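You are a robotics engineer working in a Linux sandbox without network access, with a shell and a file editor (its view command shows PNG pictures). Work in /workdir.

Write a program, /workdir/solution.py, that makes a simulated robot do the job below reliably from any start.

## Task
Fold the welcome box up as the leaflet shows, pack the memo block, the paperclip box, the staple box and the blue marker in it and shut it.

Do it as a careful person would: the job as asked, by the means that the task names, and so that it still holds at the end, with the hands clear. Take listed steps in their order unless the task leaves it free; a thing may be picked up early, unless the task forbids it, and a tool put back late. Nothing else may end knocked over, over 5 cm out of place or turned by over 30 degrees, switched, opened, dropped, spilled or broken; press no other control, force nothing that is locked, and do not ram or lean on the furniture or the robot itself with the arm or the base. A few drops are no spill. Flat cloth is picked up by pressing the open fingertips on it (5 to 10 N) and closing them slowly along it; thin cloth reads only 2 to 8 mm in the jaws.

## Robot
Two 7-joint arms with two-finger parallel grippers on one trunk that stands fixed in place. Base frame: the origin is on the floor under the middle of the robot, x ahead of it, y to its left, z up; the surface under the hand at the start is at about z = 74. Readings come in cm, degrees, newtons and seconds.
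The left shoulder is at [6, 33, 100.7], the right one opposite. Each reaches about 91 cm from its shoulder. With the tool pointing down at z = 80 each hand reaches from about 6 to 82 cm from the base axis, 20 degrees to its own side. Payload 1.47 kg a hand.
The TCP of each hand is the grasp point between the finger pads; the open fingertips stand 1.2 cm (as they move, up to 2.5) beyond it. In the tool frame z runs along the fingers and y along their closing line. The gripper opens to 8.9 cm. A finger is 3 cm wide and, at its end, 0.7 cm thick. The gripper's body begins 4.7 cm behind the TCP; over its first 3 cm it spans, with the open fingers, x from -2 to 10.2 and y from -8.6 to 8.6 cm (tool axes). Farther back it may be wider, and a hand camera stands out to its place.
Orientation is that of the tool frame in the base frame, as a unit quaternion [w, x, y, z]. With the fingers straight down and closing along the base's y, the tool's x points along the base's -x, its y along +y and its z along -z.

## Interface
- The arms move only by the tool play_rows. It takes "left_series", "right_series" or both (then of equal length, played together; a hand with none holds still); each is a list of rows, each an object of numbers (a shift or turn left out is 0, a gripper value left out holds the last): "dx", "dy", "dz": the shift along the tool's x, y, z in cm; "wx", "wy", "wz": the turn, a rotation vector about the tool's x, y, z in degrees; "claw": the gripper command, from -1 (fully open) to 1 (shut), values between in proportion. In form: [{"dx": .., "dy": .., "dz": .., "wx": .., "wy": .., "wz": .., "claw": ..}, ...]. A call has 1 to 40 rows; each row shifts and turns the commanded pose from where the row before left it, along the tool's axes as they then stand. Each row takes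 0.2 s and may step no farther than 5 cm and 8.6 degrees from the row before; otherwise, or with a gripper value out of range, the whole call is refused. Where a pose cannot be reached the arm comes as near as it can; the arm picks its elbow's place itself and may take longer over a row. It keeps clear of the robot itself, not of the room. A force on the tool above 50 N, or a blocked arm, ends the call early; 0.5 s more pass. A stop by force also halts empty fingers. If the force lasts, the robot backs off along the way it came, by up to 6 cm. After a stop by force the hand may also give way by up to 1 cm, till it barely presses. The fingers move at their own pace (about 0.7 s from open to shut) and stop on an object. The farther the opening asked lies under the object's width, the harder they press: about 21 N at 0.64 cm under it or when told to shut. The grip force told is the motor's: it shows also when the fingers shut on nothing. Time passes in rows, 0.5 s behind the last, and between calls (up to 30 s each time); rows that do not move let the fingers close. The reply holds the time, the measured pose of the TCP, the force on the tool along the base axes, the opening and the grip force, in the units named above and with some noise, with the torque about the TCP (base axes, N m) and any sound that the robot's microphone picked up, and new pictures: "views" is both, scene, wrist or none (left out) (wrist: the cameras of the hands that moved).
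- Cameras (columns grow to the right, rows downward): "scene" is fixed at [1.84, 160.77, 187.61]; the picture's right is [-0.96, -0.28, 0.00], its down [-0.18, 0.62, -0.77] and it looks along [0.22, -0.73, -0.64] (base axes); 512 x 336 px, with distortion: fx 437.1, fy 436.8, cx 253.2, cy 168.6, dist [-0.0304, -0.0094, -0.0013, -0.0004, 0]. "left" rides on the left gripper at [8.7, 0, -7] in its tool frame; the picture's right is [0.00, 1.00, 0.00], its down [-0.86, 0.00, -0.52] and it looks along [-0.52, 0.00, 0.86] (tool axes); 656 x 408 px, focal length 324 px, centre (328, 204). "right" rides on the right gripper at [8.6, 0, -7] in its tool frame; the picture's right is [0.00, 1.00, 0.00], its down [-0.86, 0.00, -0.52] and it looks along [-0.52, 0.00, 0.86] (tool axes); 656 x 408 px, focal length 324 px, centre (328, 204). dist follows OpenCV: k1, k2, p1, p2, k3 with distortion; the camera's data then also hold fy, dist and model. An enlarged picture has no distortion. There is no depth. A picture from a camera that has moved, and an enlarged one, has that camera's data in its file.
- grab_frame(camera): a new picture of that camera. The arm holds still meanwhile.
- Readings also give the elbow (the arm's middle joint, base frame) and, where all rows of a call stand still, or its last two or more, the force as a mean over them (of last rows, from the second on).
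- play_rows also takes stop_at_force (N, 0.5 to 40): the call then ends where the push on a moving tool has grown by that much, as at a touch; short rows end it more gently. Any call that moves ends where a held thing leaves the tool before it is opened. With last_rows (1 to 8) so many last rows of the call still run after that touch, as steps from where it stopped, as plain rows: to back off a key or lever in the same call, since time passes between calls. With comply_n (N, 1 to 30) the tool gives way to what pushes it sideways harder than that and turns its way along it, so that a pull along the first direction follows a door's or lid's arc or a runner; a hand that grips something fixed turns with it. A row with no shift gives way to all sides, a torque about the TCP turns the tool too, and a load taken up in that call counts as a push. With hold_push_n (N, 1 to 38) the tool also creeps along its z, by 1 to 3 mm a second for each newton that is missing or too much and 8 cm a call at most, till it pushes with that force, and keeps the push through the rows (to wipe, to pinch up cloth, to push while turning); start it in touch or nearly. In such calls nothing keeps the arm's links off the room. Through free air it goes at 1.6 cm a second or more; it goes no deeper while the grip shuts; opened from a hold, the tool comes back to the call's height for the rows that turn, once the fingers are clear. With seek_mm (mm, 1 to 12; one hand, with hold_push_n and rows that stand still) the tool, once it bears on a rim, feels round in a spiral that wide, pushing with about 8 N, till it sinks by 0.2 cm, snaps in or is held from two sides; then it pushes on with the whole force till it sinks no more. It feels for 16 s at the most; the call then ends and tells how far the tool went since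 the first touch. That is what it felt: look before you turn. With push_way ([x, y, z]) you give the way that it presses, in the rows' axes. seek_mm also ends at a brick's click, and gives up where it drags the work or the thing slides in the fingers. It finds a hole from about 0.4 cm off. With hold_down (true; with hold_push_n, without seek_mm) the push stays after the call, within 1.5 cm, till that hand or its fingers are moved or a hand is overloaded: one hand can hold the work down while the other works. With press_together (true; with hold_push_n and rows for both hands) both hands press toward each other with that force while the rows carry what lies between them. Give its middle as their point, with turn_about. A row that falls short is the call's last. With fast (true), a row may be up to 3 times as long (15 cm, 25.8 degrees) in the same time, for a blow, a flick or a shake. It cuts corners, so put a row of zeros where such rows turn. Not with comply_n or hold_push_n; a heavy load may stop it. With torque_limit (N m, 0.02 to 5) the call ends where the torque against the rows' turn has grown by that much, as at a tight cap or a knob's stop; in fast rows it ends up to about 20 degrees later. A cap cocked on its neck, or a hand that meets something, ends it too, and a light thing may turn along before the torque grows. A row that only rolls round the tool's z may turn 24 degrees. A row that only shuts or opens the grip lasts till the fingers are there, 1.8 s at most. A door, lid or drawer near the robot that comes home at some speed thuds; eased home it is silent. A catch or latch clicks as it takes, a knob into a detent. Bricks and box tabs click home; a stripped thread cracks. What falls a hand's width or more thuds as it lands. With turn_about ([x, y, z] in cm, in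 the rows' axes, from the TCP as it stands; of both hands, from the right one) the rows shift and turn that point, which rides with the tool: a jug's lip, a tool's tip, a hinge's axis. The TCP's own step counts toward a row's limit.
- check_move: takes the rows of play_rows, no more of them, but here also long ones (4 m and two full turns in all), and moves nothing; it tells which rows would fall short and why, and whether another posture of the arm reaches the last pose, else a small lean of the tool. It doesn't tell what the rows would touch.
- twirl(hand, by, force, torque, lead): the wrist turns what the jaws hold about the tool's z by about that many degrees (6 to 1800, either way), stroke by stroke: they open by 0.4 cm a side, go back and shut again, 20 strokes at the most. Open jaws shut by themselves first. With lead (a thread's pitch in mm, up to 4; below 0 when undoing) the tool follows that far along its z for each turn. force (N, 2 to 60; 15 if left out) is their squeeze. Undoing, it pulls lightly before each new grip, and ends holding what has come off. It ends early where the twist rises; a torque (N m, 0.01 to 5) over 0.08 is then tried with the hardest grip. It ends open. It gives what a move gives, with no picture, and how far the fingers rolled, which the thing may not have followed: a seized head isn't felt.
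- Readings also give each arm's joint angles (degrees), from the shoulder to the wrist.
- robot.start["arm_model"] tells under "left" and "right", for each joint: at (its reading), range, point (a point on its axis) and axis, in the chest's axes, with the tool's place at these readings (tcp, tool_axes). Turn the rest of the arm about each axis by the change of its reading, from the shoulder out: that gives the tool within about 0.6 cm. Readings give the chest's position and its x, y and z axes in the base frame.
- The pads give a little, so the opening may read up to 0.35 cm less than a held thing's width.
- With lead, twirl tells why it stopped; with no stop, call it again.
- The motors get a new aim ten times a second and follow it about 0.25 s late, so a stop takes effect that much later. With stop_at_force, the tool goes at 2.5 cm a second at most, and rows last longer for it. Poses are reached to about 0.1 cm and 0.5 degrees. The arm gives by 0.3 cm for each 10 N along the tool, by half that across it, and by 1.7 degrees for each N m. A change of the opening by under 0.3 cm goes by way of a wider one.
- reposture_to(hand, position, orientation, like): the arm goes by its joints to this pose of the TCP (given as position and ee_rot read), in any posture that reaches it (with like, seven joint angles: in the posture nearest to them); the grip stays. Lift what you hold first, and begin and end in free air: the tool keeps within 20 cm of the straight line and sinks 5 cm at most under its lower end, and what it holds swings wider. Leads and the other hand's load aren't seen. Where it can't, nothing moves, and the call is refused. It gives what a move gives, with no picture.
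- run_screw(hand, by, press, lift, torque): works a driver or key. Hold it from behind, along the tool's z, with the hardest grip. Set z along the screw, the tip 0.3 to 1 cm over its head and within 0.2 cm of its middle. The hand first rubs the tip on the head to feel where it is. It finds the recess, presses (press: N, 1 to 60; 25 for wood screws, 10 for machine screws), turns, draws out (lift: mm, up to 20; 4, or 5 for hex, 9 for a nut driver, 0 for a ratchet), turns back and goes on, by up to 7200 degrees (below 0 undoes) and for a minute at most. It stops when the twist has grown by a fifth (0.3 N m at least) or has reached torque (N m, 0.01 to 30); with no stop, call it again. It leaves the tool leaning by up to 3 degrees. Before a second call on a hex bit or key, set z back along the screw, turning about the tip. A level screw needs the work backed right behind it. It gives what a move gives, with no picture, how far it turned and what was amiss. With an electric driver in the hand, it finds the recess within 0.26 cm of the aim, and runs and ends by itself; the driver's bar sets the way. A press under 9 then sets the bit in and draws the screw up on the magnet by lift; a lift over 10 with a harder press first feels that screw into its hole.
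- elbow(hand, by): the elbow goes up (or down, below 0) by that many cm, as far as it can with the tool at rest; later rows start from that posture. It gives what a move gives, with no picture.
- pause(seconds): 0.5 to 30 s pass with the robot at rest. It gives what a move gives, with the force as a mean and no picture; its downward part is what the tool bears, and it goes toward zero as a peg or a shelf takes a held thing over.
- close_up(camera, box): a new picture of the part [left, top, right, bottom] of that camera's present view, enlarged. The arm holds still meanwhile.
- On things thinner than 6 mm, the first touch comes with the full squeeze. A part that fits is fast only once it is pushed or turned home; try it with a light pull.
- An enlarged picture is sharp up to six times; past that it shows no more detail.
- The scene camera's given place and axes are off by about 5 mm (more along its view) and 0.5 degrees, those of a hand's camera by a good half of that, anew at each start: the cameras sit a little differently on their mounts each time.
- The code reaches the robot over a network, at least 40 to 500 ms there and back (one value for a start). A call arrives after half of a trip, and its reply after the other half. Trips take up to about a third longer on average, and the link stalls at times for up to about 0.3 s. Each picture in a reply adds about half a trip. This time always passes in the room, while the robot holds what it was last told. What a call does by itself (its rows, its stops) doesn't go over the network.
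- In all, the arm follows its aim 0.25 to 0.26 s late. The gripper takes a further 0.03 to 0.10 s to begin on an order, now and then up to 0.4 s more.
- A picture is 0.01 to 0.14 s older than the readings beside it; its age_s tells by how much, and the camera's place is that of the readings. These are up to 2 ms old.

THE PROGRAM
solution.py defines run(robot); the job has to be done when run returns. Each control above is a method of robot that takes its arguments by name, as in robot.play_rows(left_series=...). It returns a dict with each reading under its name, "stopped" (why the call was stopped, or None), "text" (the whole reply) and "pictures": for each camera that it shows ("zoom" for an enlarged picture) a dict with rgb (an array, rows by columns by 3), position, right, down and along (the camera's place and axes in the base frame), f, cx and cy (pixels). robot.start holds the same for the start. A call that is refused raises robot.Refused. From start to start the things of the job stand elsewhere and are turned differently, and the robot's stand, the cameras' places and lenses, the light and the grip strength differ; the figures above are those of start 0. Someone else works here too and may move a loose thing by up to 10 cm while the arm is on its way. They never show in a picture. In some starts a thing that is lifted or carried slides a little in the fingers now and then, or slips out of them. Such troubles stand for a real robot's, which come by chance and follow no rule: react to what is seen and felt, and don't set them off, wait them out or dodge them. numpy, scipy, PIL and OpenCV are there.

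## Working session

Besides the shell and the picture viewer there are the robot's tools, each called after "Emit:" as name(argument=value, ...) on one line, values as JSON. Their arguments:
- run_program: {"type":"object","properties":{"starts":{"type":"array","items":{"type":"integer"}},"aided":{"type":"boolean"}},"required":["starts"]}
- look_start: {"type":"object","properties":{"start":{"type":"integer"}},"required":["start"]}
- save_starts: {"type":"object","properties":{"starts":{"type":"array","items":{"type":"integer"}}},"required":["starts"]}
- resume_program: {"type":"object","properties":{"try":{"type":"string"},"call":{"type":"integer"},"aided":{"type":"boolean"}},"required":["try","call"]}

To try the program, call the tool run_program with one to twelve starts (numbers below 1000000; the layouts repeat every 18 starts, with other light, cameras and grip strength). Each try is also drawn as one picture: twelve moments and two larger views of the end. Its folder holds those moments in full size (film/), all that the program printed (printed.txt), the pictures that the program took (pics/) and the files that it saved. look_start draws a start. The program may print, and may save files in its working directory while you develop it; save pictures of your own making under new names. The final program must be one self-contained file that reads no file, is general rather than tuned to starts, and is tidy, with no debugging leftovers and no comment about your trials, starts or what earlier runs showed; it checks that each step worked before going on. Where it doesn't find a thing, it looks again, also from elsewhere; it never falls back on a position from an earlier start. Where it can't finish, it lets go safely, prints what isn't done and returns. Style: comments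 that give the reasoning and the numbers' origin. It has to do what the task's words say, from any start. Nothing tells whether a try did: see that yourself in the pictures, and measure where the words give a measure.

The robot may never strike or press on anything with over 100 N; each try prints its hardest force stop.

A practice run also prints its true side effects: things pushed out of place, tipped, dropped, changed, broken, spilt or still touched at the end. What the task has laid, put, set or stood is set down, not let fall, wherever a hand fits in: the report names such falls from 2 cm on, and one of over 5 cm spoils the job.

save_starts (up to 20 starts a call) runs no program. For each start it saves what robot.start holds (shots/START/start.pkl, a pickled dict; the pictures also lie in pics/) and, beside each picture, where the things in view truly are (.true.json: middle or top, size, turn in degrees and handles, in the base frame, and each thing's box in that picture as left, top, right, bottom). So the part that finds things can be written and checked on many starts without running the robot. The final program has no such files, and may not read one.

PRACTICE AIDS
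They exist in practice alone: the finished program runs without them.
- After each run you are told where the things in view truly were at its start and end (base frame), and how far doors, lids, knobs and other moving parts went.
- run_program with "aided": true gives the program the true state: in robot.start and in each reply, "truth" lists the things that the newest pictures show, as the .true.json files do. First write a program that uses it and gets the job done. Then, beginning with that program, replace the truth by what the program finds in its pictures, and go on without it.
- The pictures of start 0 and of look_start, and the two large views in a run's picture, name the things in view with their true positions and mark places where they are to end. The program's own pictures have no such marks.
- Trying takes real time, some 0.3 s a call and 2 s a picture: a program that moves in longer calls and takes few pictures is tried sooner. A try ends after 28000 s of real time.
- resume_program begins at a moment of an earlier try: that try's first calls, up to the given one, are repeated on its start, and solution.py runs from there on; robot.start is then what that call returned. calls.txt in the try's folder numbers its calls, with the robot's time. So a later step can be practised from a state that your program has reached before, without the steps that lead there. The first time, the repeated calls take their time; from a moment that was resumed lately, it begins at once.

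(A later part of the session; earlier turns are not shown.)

View /workdir/v/a.png

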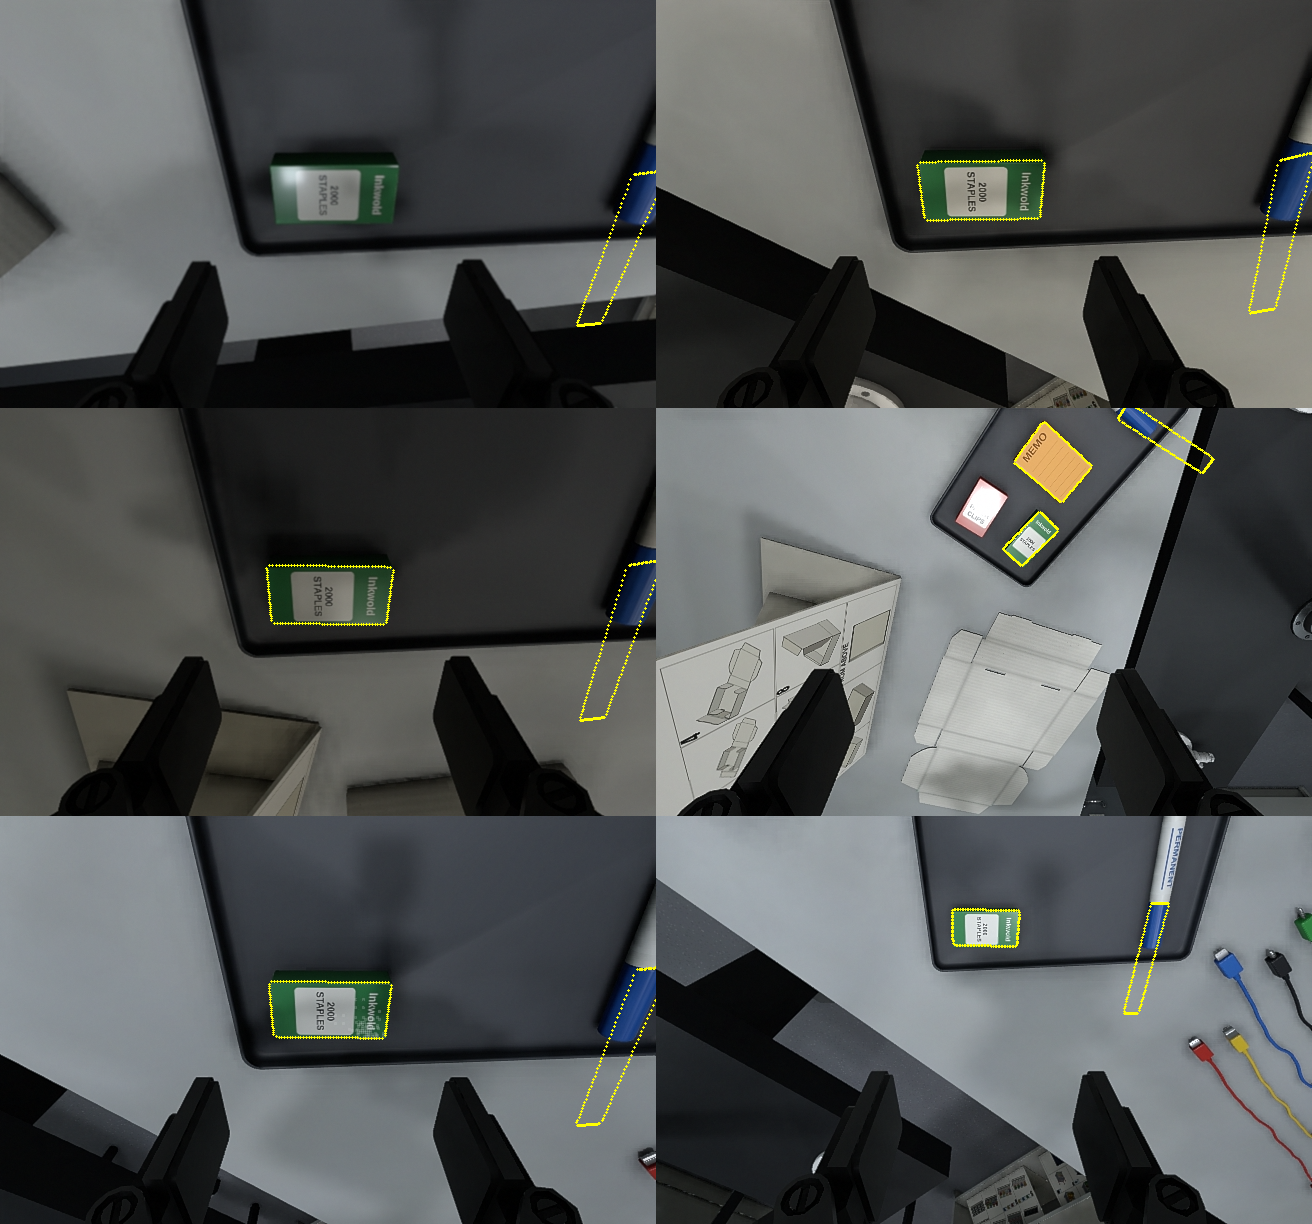

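```bash
cd /workdir; ls; wc -l src/*; cat mk.sh; cat src/motion.py
```

```text
an1.py
an2.py
dry.py
ds
ds.py
fake.py
items.py
kin.py
lay.py
lg.py
lib0.py
mk.sh
o.sh
old
pics
plan.py
runs
sh2.py
shots
show.py
solution.py
src
start0
t1.py
t2.py
t3.py
t4.py
v
vt.py
vt1.py
vt2.py
vt3.py
   139 src/blank.py
    75 src/blank_old1.py
    40 src/dev.py
    46 src/e1.py
    85 src/e2.py
    90 src/e3.py
   545 src/job.py
   510 src/job_old1.py
   502 src/job_old2.py
   331 src/motion.py
   264 src/motion_old1.py
   171 src/sight.py
    64 src/things.py
  2862 total
#!/bin/bash
# mk.sh STAGE [extra python] : dev build
cd /workdir; (cat src/motion.py src/blank.py src/dev.py; echo "STAGE=${1:-0}; LAST=99; HOME=((45.5,6.1,74),15); KNOWN={}"; echo "$2"; cat src/job.py) > solution.py; python3 -c "import ast;ast.parse(open('/workdir/solution.py').read())"
import re

import cv2
import numpy as np
from scipy.optimize import least_squares
from scipy.spatial.transform import Rotation

# ---------------------------------------------------------------- geometry helpers

DOWN = np.diag([-1.0, 1.0, -1.0])   # fingers down, camera on the side of -x
UP = np.array([0.0, 0.0, 1.0])


class Failed(Exception):
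    """A step didn't work and can't be put right."""


def vec(*a):
    return np.array(a, float)


def unit(a):
    return np.asarray(a, float) / np.linalg.norm(a)


def rot(axis, degrees):
    return Rotation.from_rotvec(unit(axis) * np.radians(degrees)).as_matrix()


def rot_x(degrees):
    return rot((1, 0, 0), degrees)


def rot_y(degrees):
    return rot((0, 1, 0), degrees)


def rot_z(degrees):
    return rot((0, 0, 1), degrees)


def turn_between(R0, R1):
    """Rotation vector (degrees, in R0's axes) that takes R0 to R1."""
    return np.degrees(Rotation.from_matrix(R0.T @ R1).as_rotvec())


def turned(R, rotvec):
    return R @ Rotation.from_rotvec(np.radians(rotvec)).as_matrix()


def from_quat(q):
    return Rotation.from_quat([q[1], q[2], q[3], q[0]]).as_matrix()


def to_quat(R):
    x, y, z, w = Rotation.from_matrix(R).as_quat()
    return [float(w), float(x), float(y), float(z)]


def heading(R):
    """How far a hand is turned from DOWN about the vertical, once it is set upright the shortest way."""
    return np.degrees(np.arctan2(-R[1, 0] - R[0, 1], R[1, 1] - R[0, 0]))


def sin(degrees):
    return np.sin(np.radians(degrees))


def cos(degrees):
    return np.cos(np.radians(degrees))


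def wrap(degrees):
    return (degrees + 180.0) % 360.0 - 180.0


# ---------------------------------------------------------------- the arms

OPEN = 8.9
WRIST = 24.7    # from the TCP back to the wrist's middle, by the arm model


def tip_reach(width):
    """How far the fingertips stand beyond the TCP at this opening.

    Each finger rides on a 5.5 cm crank; touching the table gives 1.24 cm open and 2.46 cm shut.
    """
    return np.sqrt(5.5 ** 2 - (width / 2 - 0.9) ** 2) - 2.965


def claw_for(width):
    return float(np.clip(1.0 - 2.0 * width / OPEN, -1.0, 1.0))


def pose_for(point, R, opening, x=0.0, finger=0):
    """The pose that brings a fingertip to a point.

    x picks the place across the finger (its corners are at +-1.5), finger the pad (-1 or 1; 0 is
    midway between them).
    """
    return point - R @ vec(x, finger * opening / 2, tip_reach(opening)), R, opening


def backed(pose, distance, opening=None):
    """The pose drawn back along the fingers."""
    p, R, width = pose
    return p - distance * R[:, 2], R, width if opening is None else opening


def raised(pose, height):
    return (pose[0] + height * UP, *pose[1:])


def hull(pose):
    """Outermost points of the hand: fingertips, knuckles, body, camera and wrist."""
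    p, R, opening = pose
    tip, half = tip_reach(opening), opening / 2
    points = [(sx * x, sy * y, z) for sx in (-1, 1) for sy in (-1, 1)
              for x, y, z in ((1.5, half + 0.7, tip), (2.0, half + 4.2, -4.7), (3.7, 4.0, -8.0), (4.0, 4.0, -WRIST))]
    return p + np.array(points + [(10.2, -2.0, -6.0), (10.2, 2.0, -6.0)]) @ R.T


def crowding(a, b):
    """By how much two sets of skeleton points are nearer than 15 cm; check_move objects from 12 cm on."""
    return np.maximum(0, 15 - np.linalg.norm(a[:, :, None] - b[:, None], axis=3).min((1, 2)))


class Linkage:
    """An arm's joints as the robot describes them, worked out for many postures (rows of q) at once."""

    def __init__(self, model, chest, chest_axes):
        self.zero, self.range = np.array(model["at"]), np.array(model["range"])
        self.points = chest + np.array([*model["point"], model["tcp"]]) @ chest_axes
        self.axes, self.tool = np.array(model["axis"]) @ chest_axes, (model["tool_axes"] @ chest_axes).T

    def forward(self, q):
        """The joints' points with the TCP last, the joints' axes, and the tool's axes."""
        R, points, axes = np.eye(3)[None], [np.tile(self.points[0], (len(q), 1))], []
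        for i, axis in enumerate(self.axes):
            R = R @ Rotation.from_rotvec(np.outer(q[:, i] - self.zero[i], axis), degrees=True).as_matrix()
            points.append(points[-1] + R @ (self.points[i + 1] - self.points[i]))
            axes.append(R @ axis)
        return np.stack(points, 1), np.stack(axes, 1), R @ self.tool

    def follow(self, q, p, R, rounds):
        """Move toward poses with the least joint motion, as the arm does. Gives the postures and the cm that they miss by."""
        for _ in range(rounds + 1):
            points, axes, tool = self.forward(q)
            # A radian of turn counts as 20 cm.
            miss = np.c_[p - points[:, 7], 20 * Rotation.from_matrix(R @ tool.swapaxes(1, 2)).as_rotvec()]
            J = np.concatenate([np.cross(axes, points[:, 7:] - points[:, :7]), 20 * axes], 2)
            step = np.degrees(J @ np.linalg.solve(J.swapaxes(1, 2) @ J + np.eye(6), miss[..., None]))[..., 0]
            q = q + step * 25 / np.maximum(25, abs(step).max(1, keepdims=True))
        return q, np.linalg.norm(miss, axis=1)

    def skeleton(self, q):
        """Points along the middle of the foot and upper arm (5), the forearm (4), and the hand with its camera (5)."""
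        points, axes, tool = self.forward(q)
        shoulder, upper, elbow, wrist, tcp = (points[:, i] for i in (0, 2, 3, 4, 7))
        fore = axes[:, 4] * np.sum((elbow - wrist) * axes[:, 4], 1, keepdims=True)
        hand = [tcp + tool @ vec(*a) for a in ((0, 0, -WRIST), (0, 0, -15), (0, -5, -5), (0, 5, -5), (8.7, 0, -7))]
        return np.stack([shoulder - 22 * UP, shoulder - 11 * UP, shoulder, (shoulder + upper) / 2, upper]
                        + [wrist + s * fore for s in (1, 0.67, 0.33, 0)] + hand, 1)


class Arm:
    """One arm's readings, and the pose that it was last told (rows are relative to that)."""

    def __init__(self, name, start):
        self.name, self.side = name, 1 if name == "left" else -1
        self.linkage = Linkage(start["arm_model"][name], np.array(start["chest position"]), np.array(start["chest axes"]))
        self.shoulder = self.linkage.points[0]
        self.read(start)
        self.opening = min(self.width, OPEN)

    def read(self, reply):
        n = self.name
        self.pos, self.ori = np.array(reply[n + "_position"]), from_quat(reply[n + "_ee_rot"])
        self.force = np.array(reply.get(n + "_mean force", reply[n + "_force"]))
        self.torque = np.array(reply[n + "_ft_torque"])
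        self.width, self.joints = reply[n + "_width"], reply[n + "_joint angles"]
        # Rows count from the commanded pose, which force control and stops shift unseen. It is
        # the measured pose less the arm's give: 0.03 cm/N along the tool, half of that across it.
        self.p, self.R = self.pos - self.ori @ (vec(0.015, 0.015, 0.03) * (self.ori.T @ self.force)), self.ori

    @property
    def pose(self):
        return self.p, self.R, self.opening

    def bearing(self, point):
        return np.degrees(np.arctan2(*(point - self.shoulder).T[1::-1]))

    def elbow_up(self, bearing, roll):
        """Joint angles with the elbow over the line to the hand; at roll 0 the camera is on the side away from the shoulder."""
        return np.stack(np.broadcast_arrays(-self.side * bearing, 0, 0, 115, 0, 65, self.side * roll), -1)

    def rehearse(self, poses, turns, shifts):
        """Play poses through on the model, turned about the vertical and shifted in many ways at once.

        Gives for each way how strained it is (0 is at ease), and the arm's skeleton at each pose.
        """
        spin = Rotation.from_rotvec(np.outer(turns, UP), degrees=True).as_matrix()
        first, upright = shifts + spin @ poses[0][0], heading(poses[0][1])
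        bearing = self.bearing(first)
        q = self.elbow_up(bearing, wrap(upright + turns + 180 - bearing))
        q = self.linkage.follow(q, first + 10 * UP, spin @ rot_z(upright) @ DOWN, 6)[0]
        strain, skeletons, (low, high) = np.zeros(len(q)), [], self.linkage.range.T
        for i, (p, R, _) in enumerate(poses):
            q, miss = self.linkage.follow(q, shifts + spin @ p, spin @ R, 2 if i else 7)
            skeletons.append(self.linkage.skeleton(q))
            # Near a joint's end the arm swings its elbow out; the elbow itself is straight at 23 degrees.
            at_end, straight = np.maximum(0, 5 - np.minimum(q - low, high - q).min(1)), np.maximum(0, 55 - q[:, 3])
            strain = np.maximum(strain, 3 * np.maximum(0, miss - 0.3) + 0.04 * at_end + 0.15 * straight
                                + crowding(skeletons[-1][:, :5], skeletons[-1][:, 8:]))
        return strain, skeletons

    def handy(self, point, near=40, far=52):
        """The nearest place at this height where the upright hand is neither cramped nor stretched."""
        out = (point - self.shoulder) * vec(1, 1, 0)
        return point + (np.clip(np.linalg.norm(out), near, far) - np.linalg.norm(out)) * unit(out)

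    def upright_at(self, point):
        """The upright pose at a point that leaves the last joint about as it is."""
        return point, rot_z(heading(self.R) + self.bearing(point) - self.bearing(self.p)) @ DOWN, self.opening

    def stretch(self, pose):
        """From the shoulder to the wrist."""
        return np.linalg.norm(pose[0] - WRIST * pose[1][:, 2] - self.shoulder)


class Hands:
    """Moves both arms along paths: lists of (TCP, tool axes, opening) in the base frame."""

    def __init__(self, robot):
        self.robot = robot
        self.left, self.right = Arm("left", robot.start), Arm("right", robot.start)
        self.heard = ""

    def take(self, reply):
        self.heard += reply["text"]
        self.left.read(reply)
        self.right.read(reply)
        return reply

    @staticmethod
    def steps(start, path, step, turn):
        """Cut a path into poses one row apart."""
        poses, (p0, R0, w0) = [], start
        for p1, R1, w1 in path:
            rotvec = turn_between(R0, R1)
            n = int(max(1, np.ceil(max(np.linalg.norm(p1 - p0) / step, np.linalg.norm(rotvec) / turn) - 1e-6)))
            for s in np.arange(1, n + 1) / n:
                poses.append((p0 + (p1 - p0) * s, turned(R0, rotvec * s), w0 + (w1 - w0) * s))
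            p0, R0, w0 = p1, R1, w1
        return poses

    @staticmethod
    def rows(arm, poses):
        rows, (p0, R0, w0) = [], arm.pose
        for p, R, w in poses:
            shift = np.r_[R0.T @ (p - p0), turn_between(R0, R)]
            rows.append(dict(zip(("dx", "dy", "dz", "wx", "wy", "wz"), map(float, shift))))
            if abs(w - w0) > 1e-6:
                rows[-1]["claw"] = claw_for(w)
            p0, R0, w0 = p, R, w
        return rows

    def move(self, arm, *path, step=4.0, turn=8.0, push=None, carrying=False, **options):
        """Follow a path, pressing with the force vector `push` if given; tells whether it got to the end."""
        poses = self.steps(arm.pose, path, step, turn)
        while poses:
            if push is not None:
                options.update(hold_push_n=float(np.linalg.norm(push)), push_way=[float(a) for a in arm.R.T @ unit(push)])
            reply = self.take(self.robot.play_rows(**{arm.name + "_series": self.rows(arm, poses[:40])}, **options))
            why = reply["stopped"] or ""
            row = re.search(r"row (\d+)", why)
            done = min(int(row.group(1)) if row else 40, len(poses))
            arm.opening = poses[done - 1][2]
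            # Card that touches both fingers counts as held, so letting off it ends a call too.
            if "held thing left" in why and not carrying:
                poses = self.steps(arm.pose, poses[done:] or poses[-1:], step, turn)
            elif why and ("stop_at_force" in options or "held thing left" in why):
                return False
            elif why or push is None and "short by" in reply["text"] and np.linalg.norm(arm.p - poses[done - 1][0]) > 1:
                raise Failed(f"the {arm.name} arm was stopped")
            else:
                poses = poses[done:]
        return True

    def shift(self, arm, by, **options):
        return self.move(arm, (arm.p + by, arm.R, arm.opening), **options)

    def grip(self, arm, opening):
        return self.move(arm, *[(arm.p, arm.R, opening)] * 2)

    def press(self, arm, force, rows, **options):
        self.move(arm, *[arm.pose] * rows, push=force, **options)

    def rest(self, seconds=0.5):
        self.take(self.robot.pause(seconds=seconds))

    def reachable(self, arm, path):
        rows = self.rows(arm, path)
        text = self.robot.check_move(**{arm.name + "_series": rows})["text"]
        if "fall short" in text: P('   check', len(rows), text[:170])
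        return "fall short" not in text

    def travel(self, arm, via, hover, then=()):
        """Go to `hover` by the free point `via`, where the arm takes up a posture that also reaches `then`.

        The last joint ends with the camera toward the shoulder, so near there both windings are tried.
        """
        self.move(arm, arm.upright_at(via))
        work = arm.bearing((then or [hover])[0][0])
        roll = wrap(heading(hover[1]) + 180 - work)
        for winding in [roll] + [roll - 360 * np.sign(roll)] * bool(abs(roll) > 120):
            self.reposture(arm, via, np.clip(winding + work - arm.bearing(via), -160, 160))
            if self.reachable(arm, [hover, *then]):
                if hasattr(self.robot, 'tag') and self.box.angle['back wall'] > 20: self.robot.tag = 'via'; self.robot.grab_frame(camera=arm.name)
                return self.move(arm, hover)
        raise Failed(f"the {arm.name} arm can't reach its work")

    def reposture(self, arm, point, roll):
        """Stand upright at a free point with the elbow up; at roll 0 the camera is on the side away from the shoulder."""
        bearing = arm.bearing(point)
        like = arm.elbow_up(bearing, roll)
        try:
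            self.take(self.robot.reposture_to(hand=arm.name, position=[float(a) for a in point], like=[float(a) for a in like],
                                              orientation=to_quat(rot_z(bearing + roll + 180) @ DOWN)))
        except self.robot.Refused as e:
            P('   refused', str(e)[:150])
```

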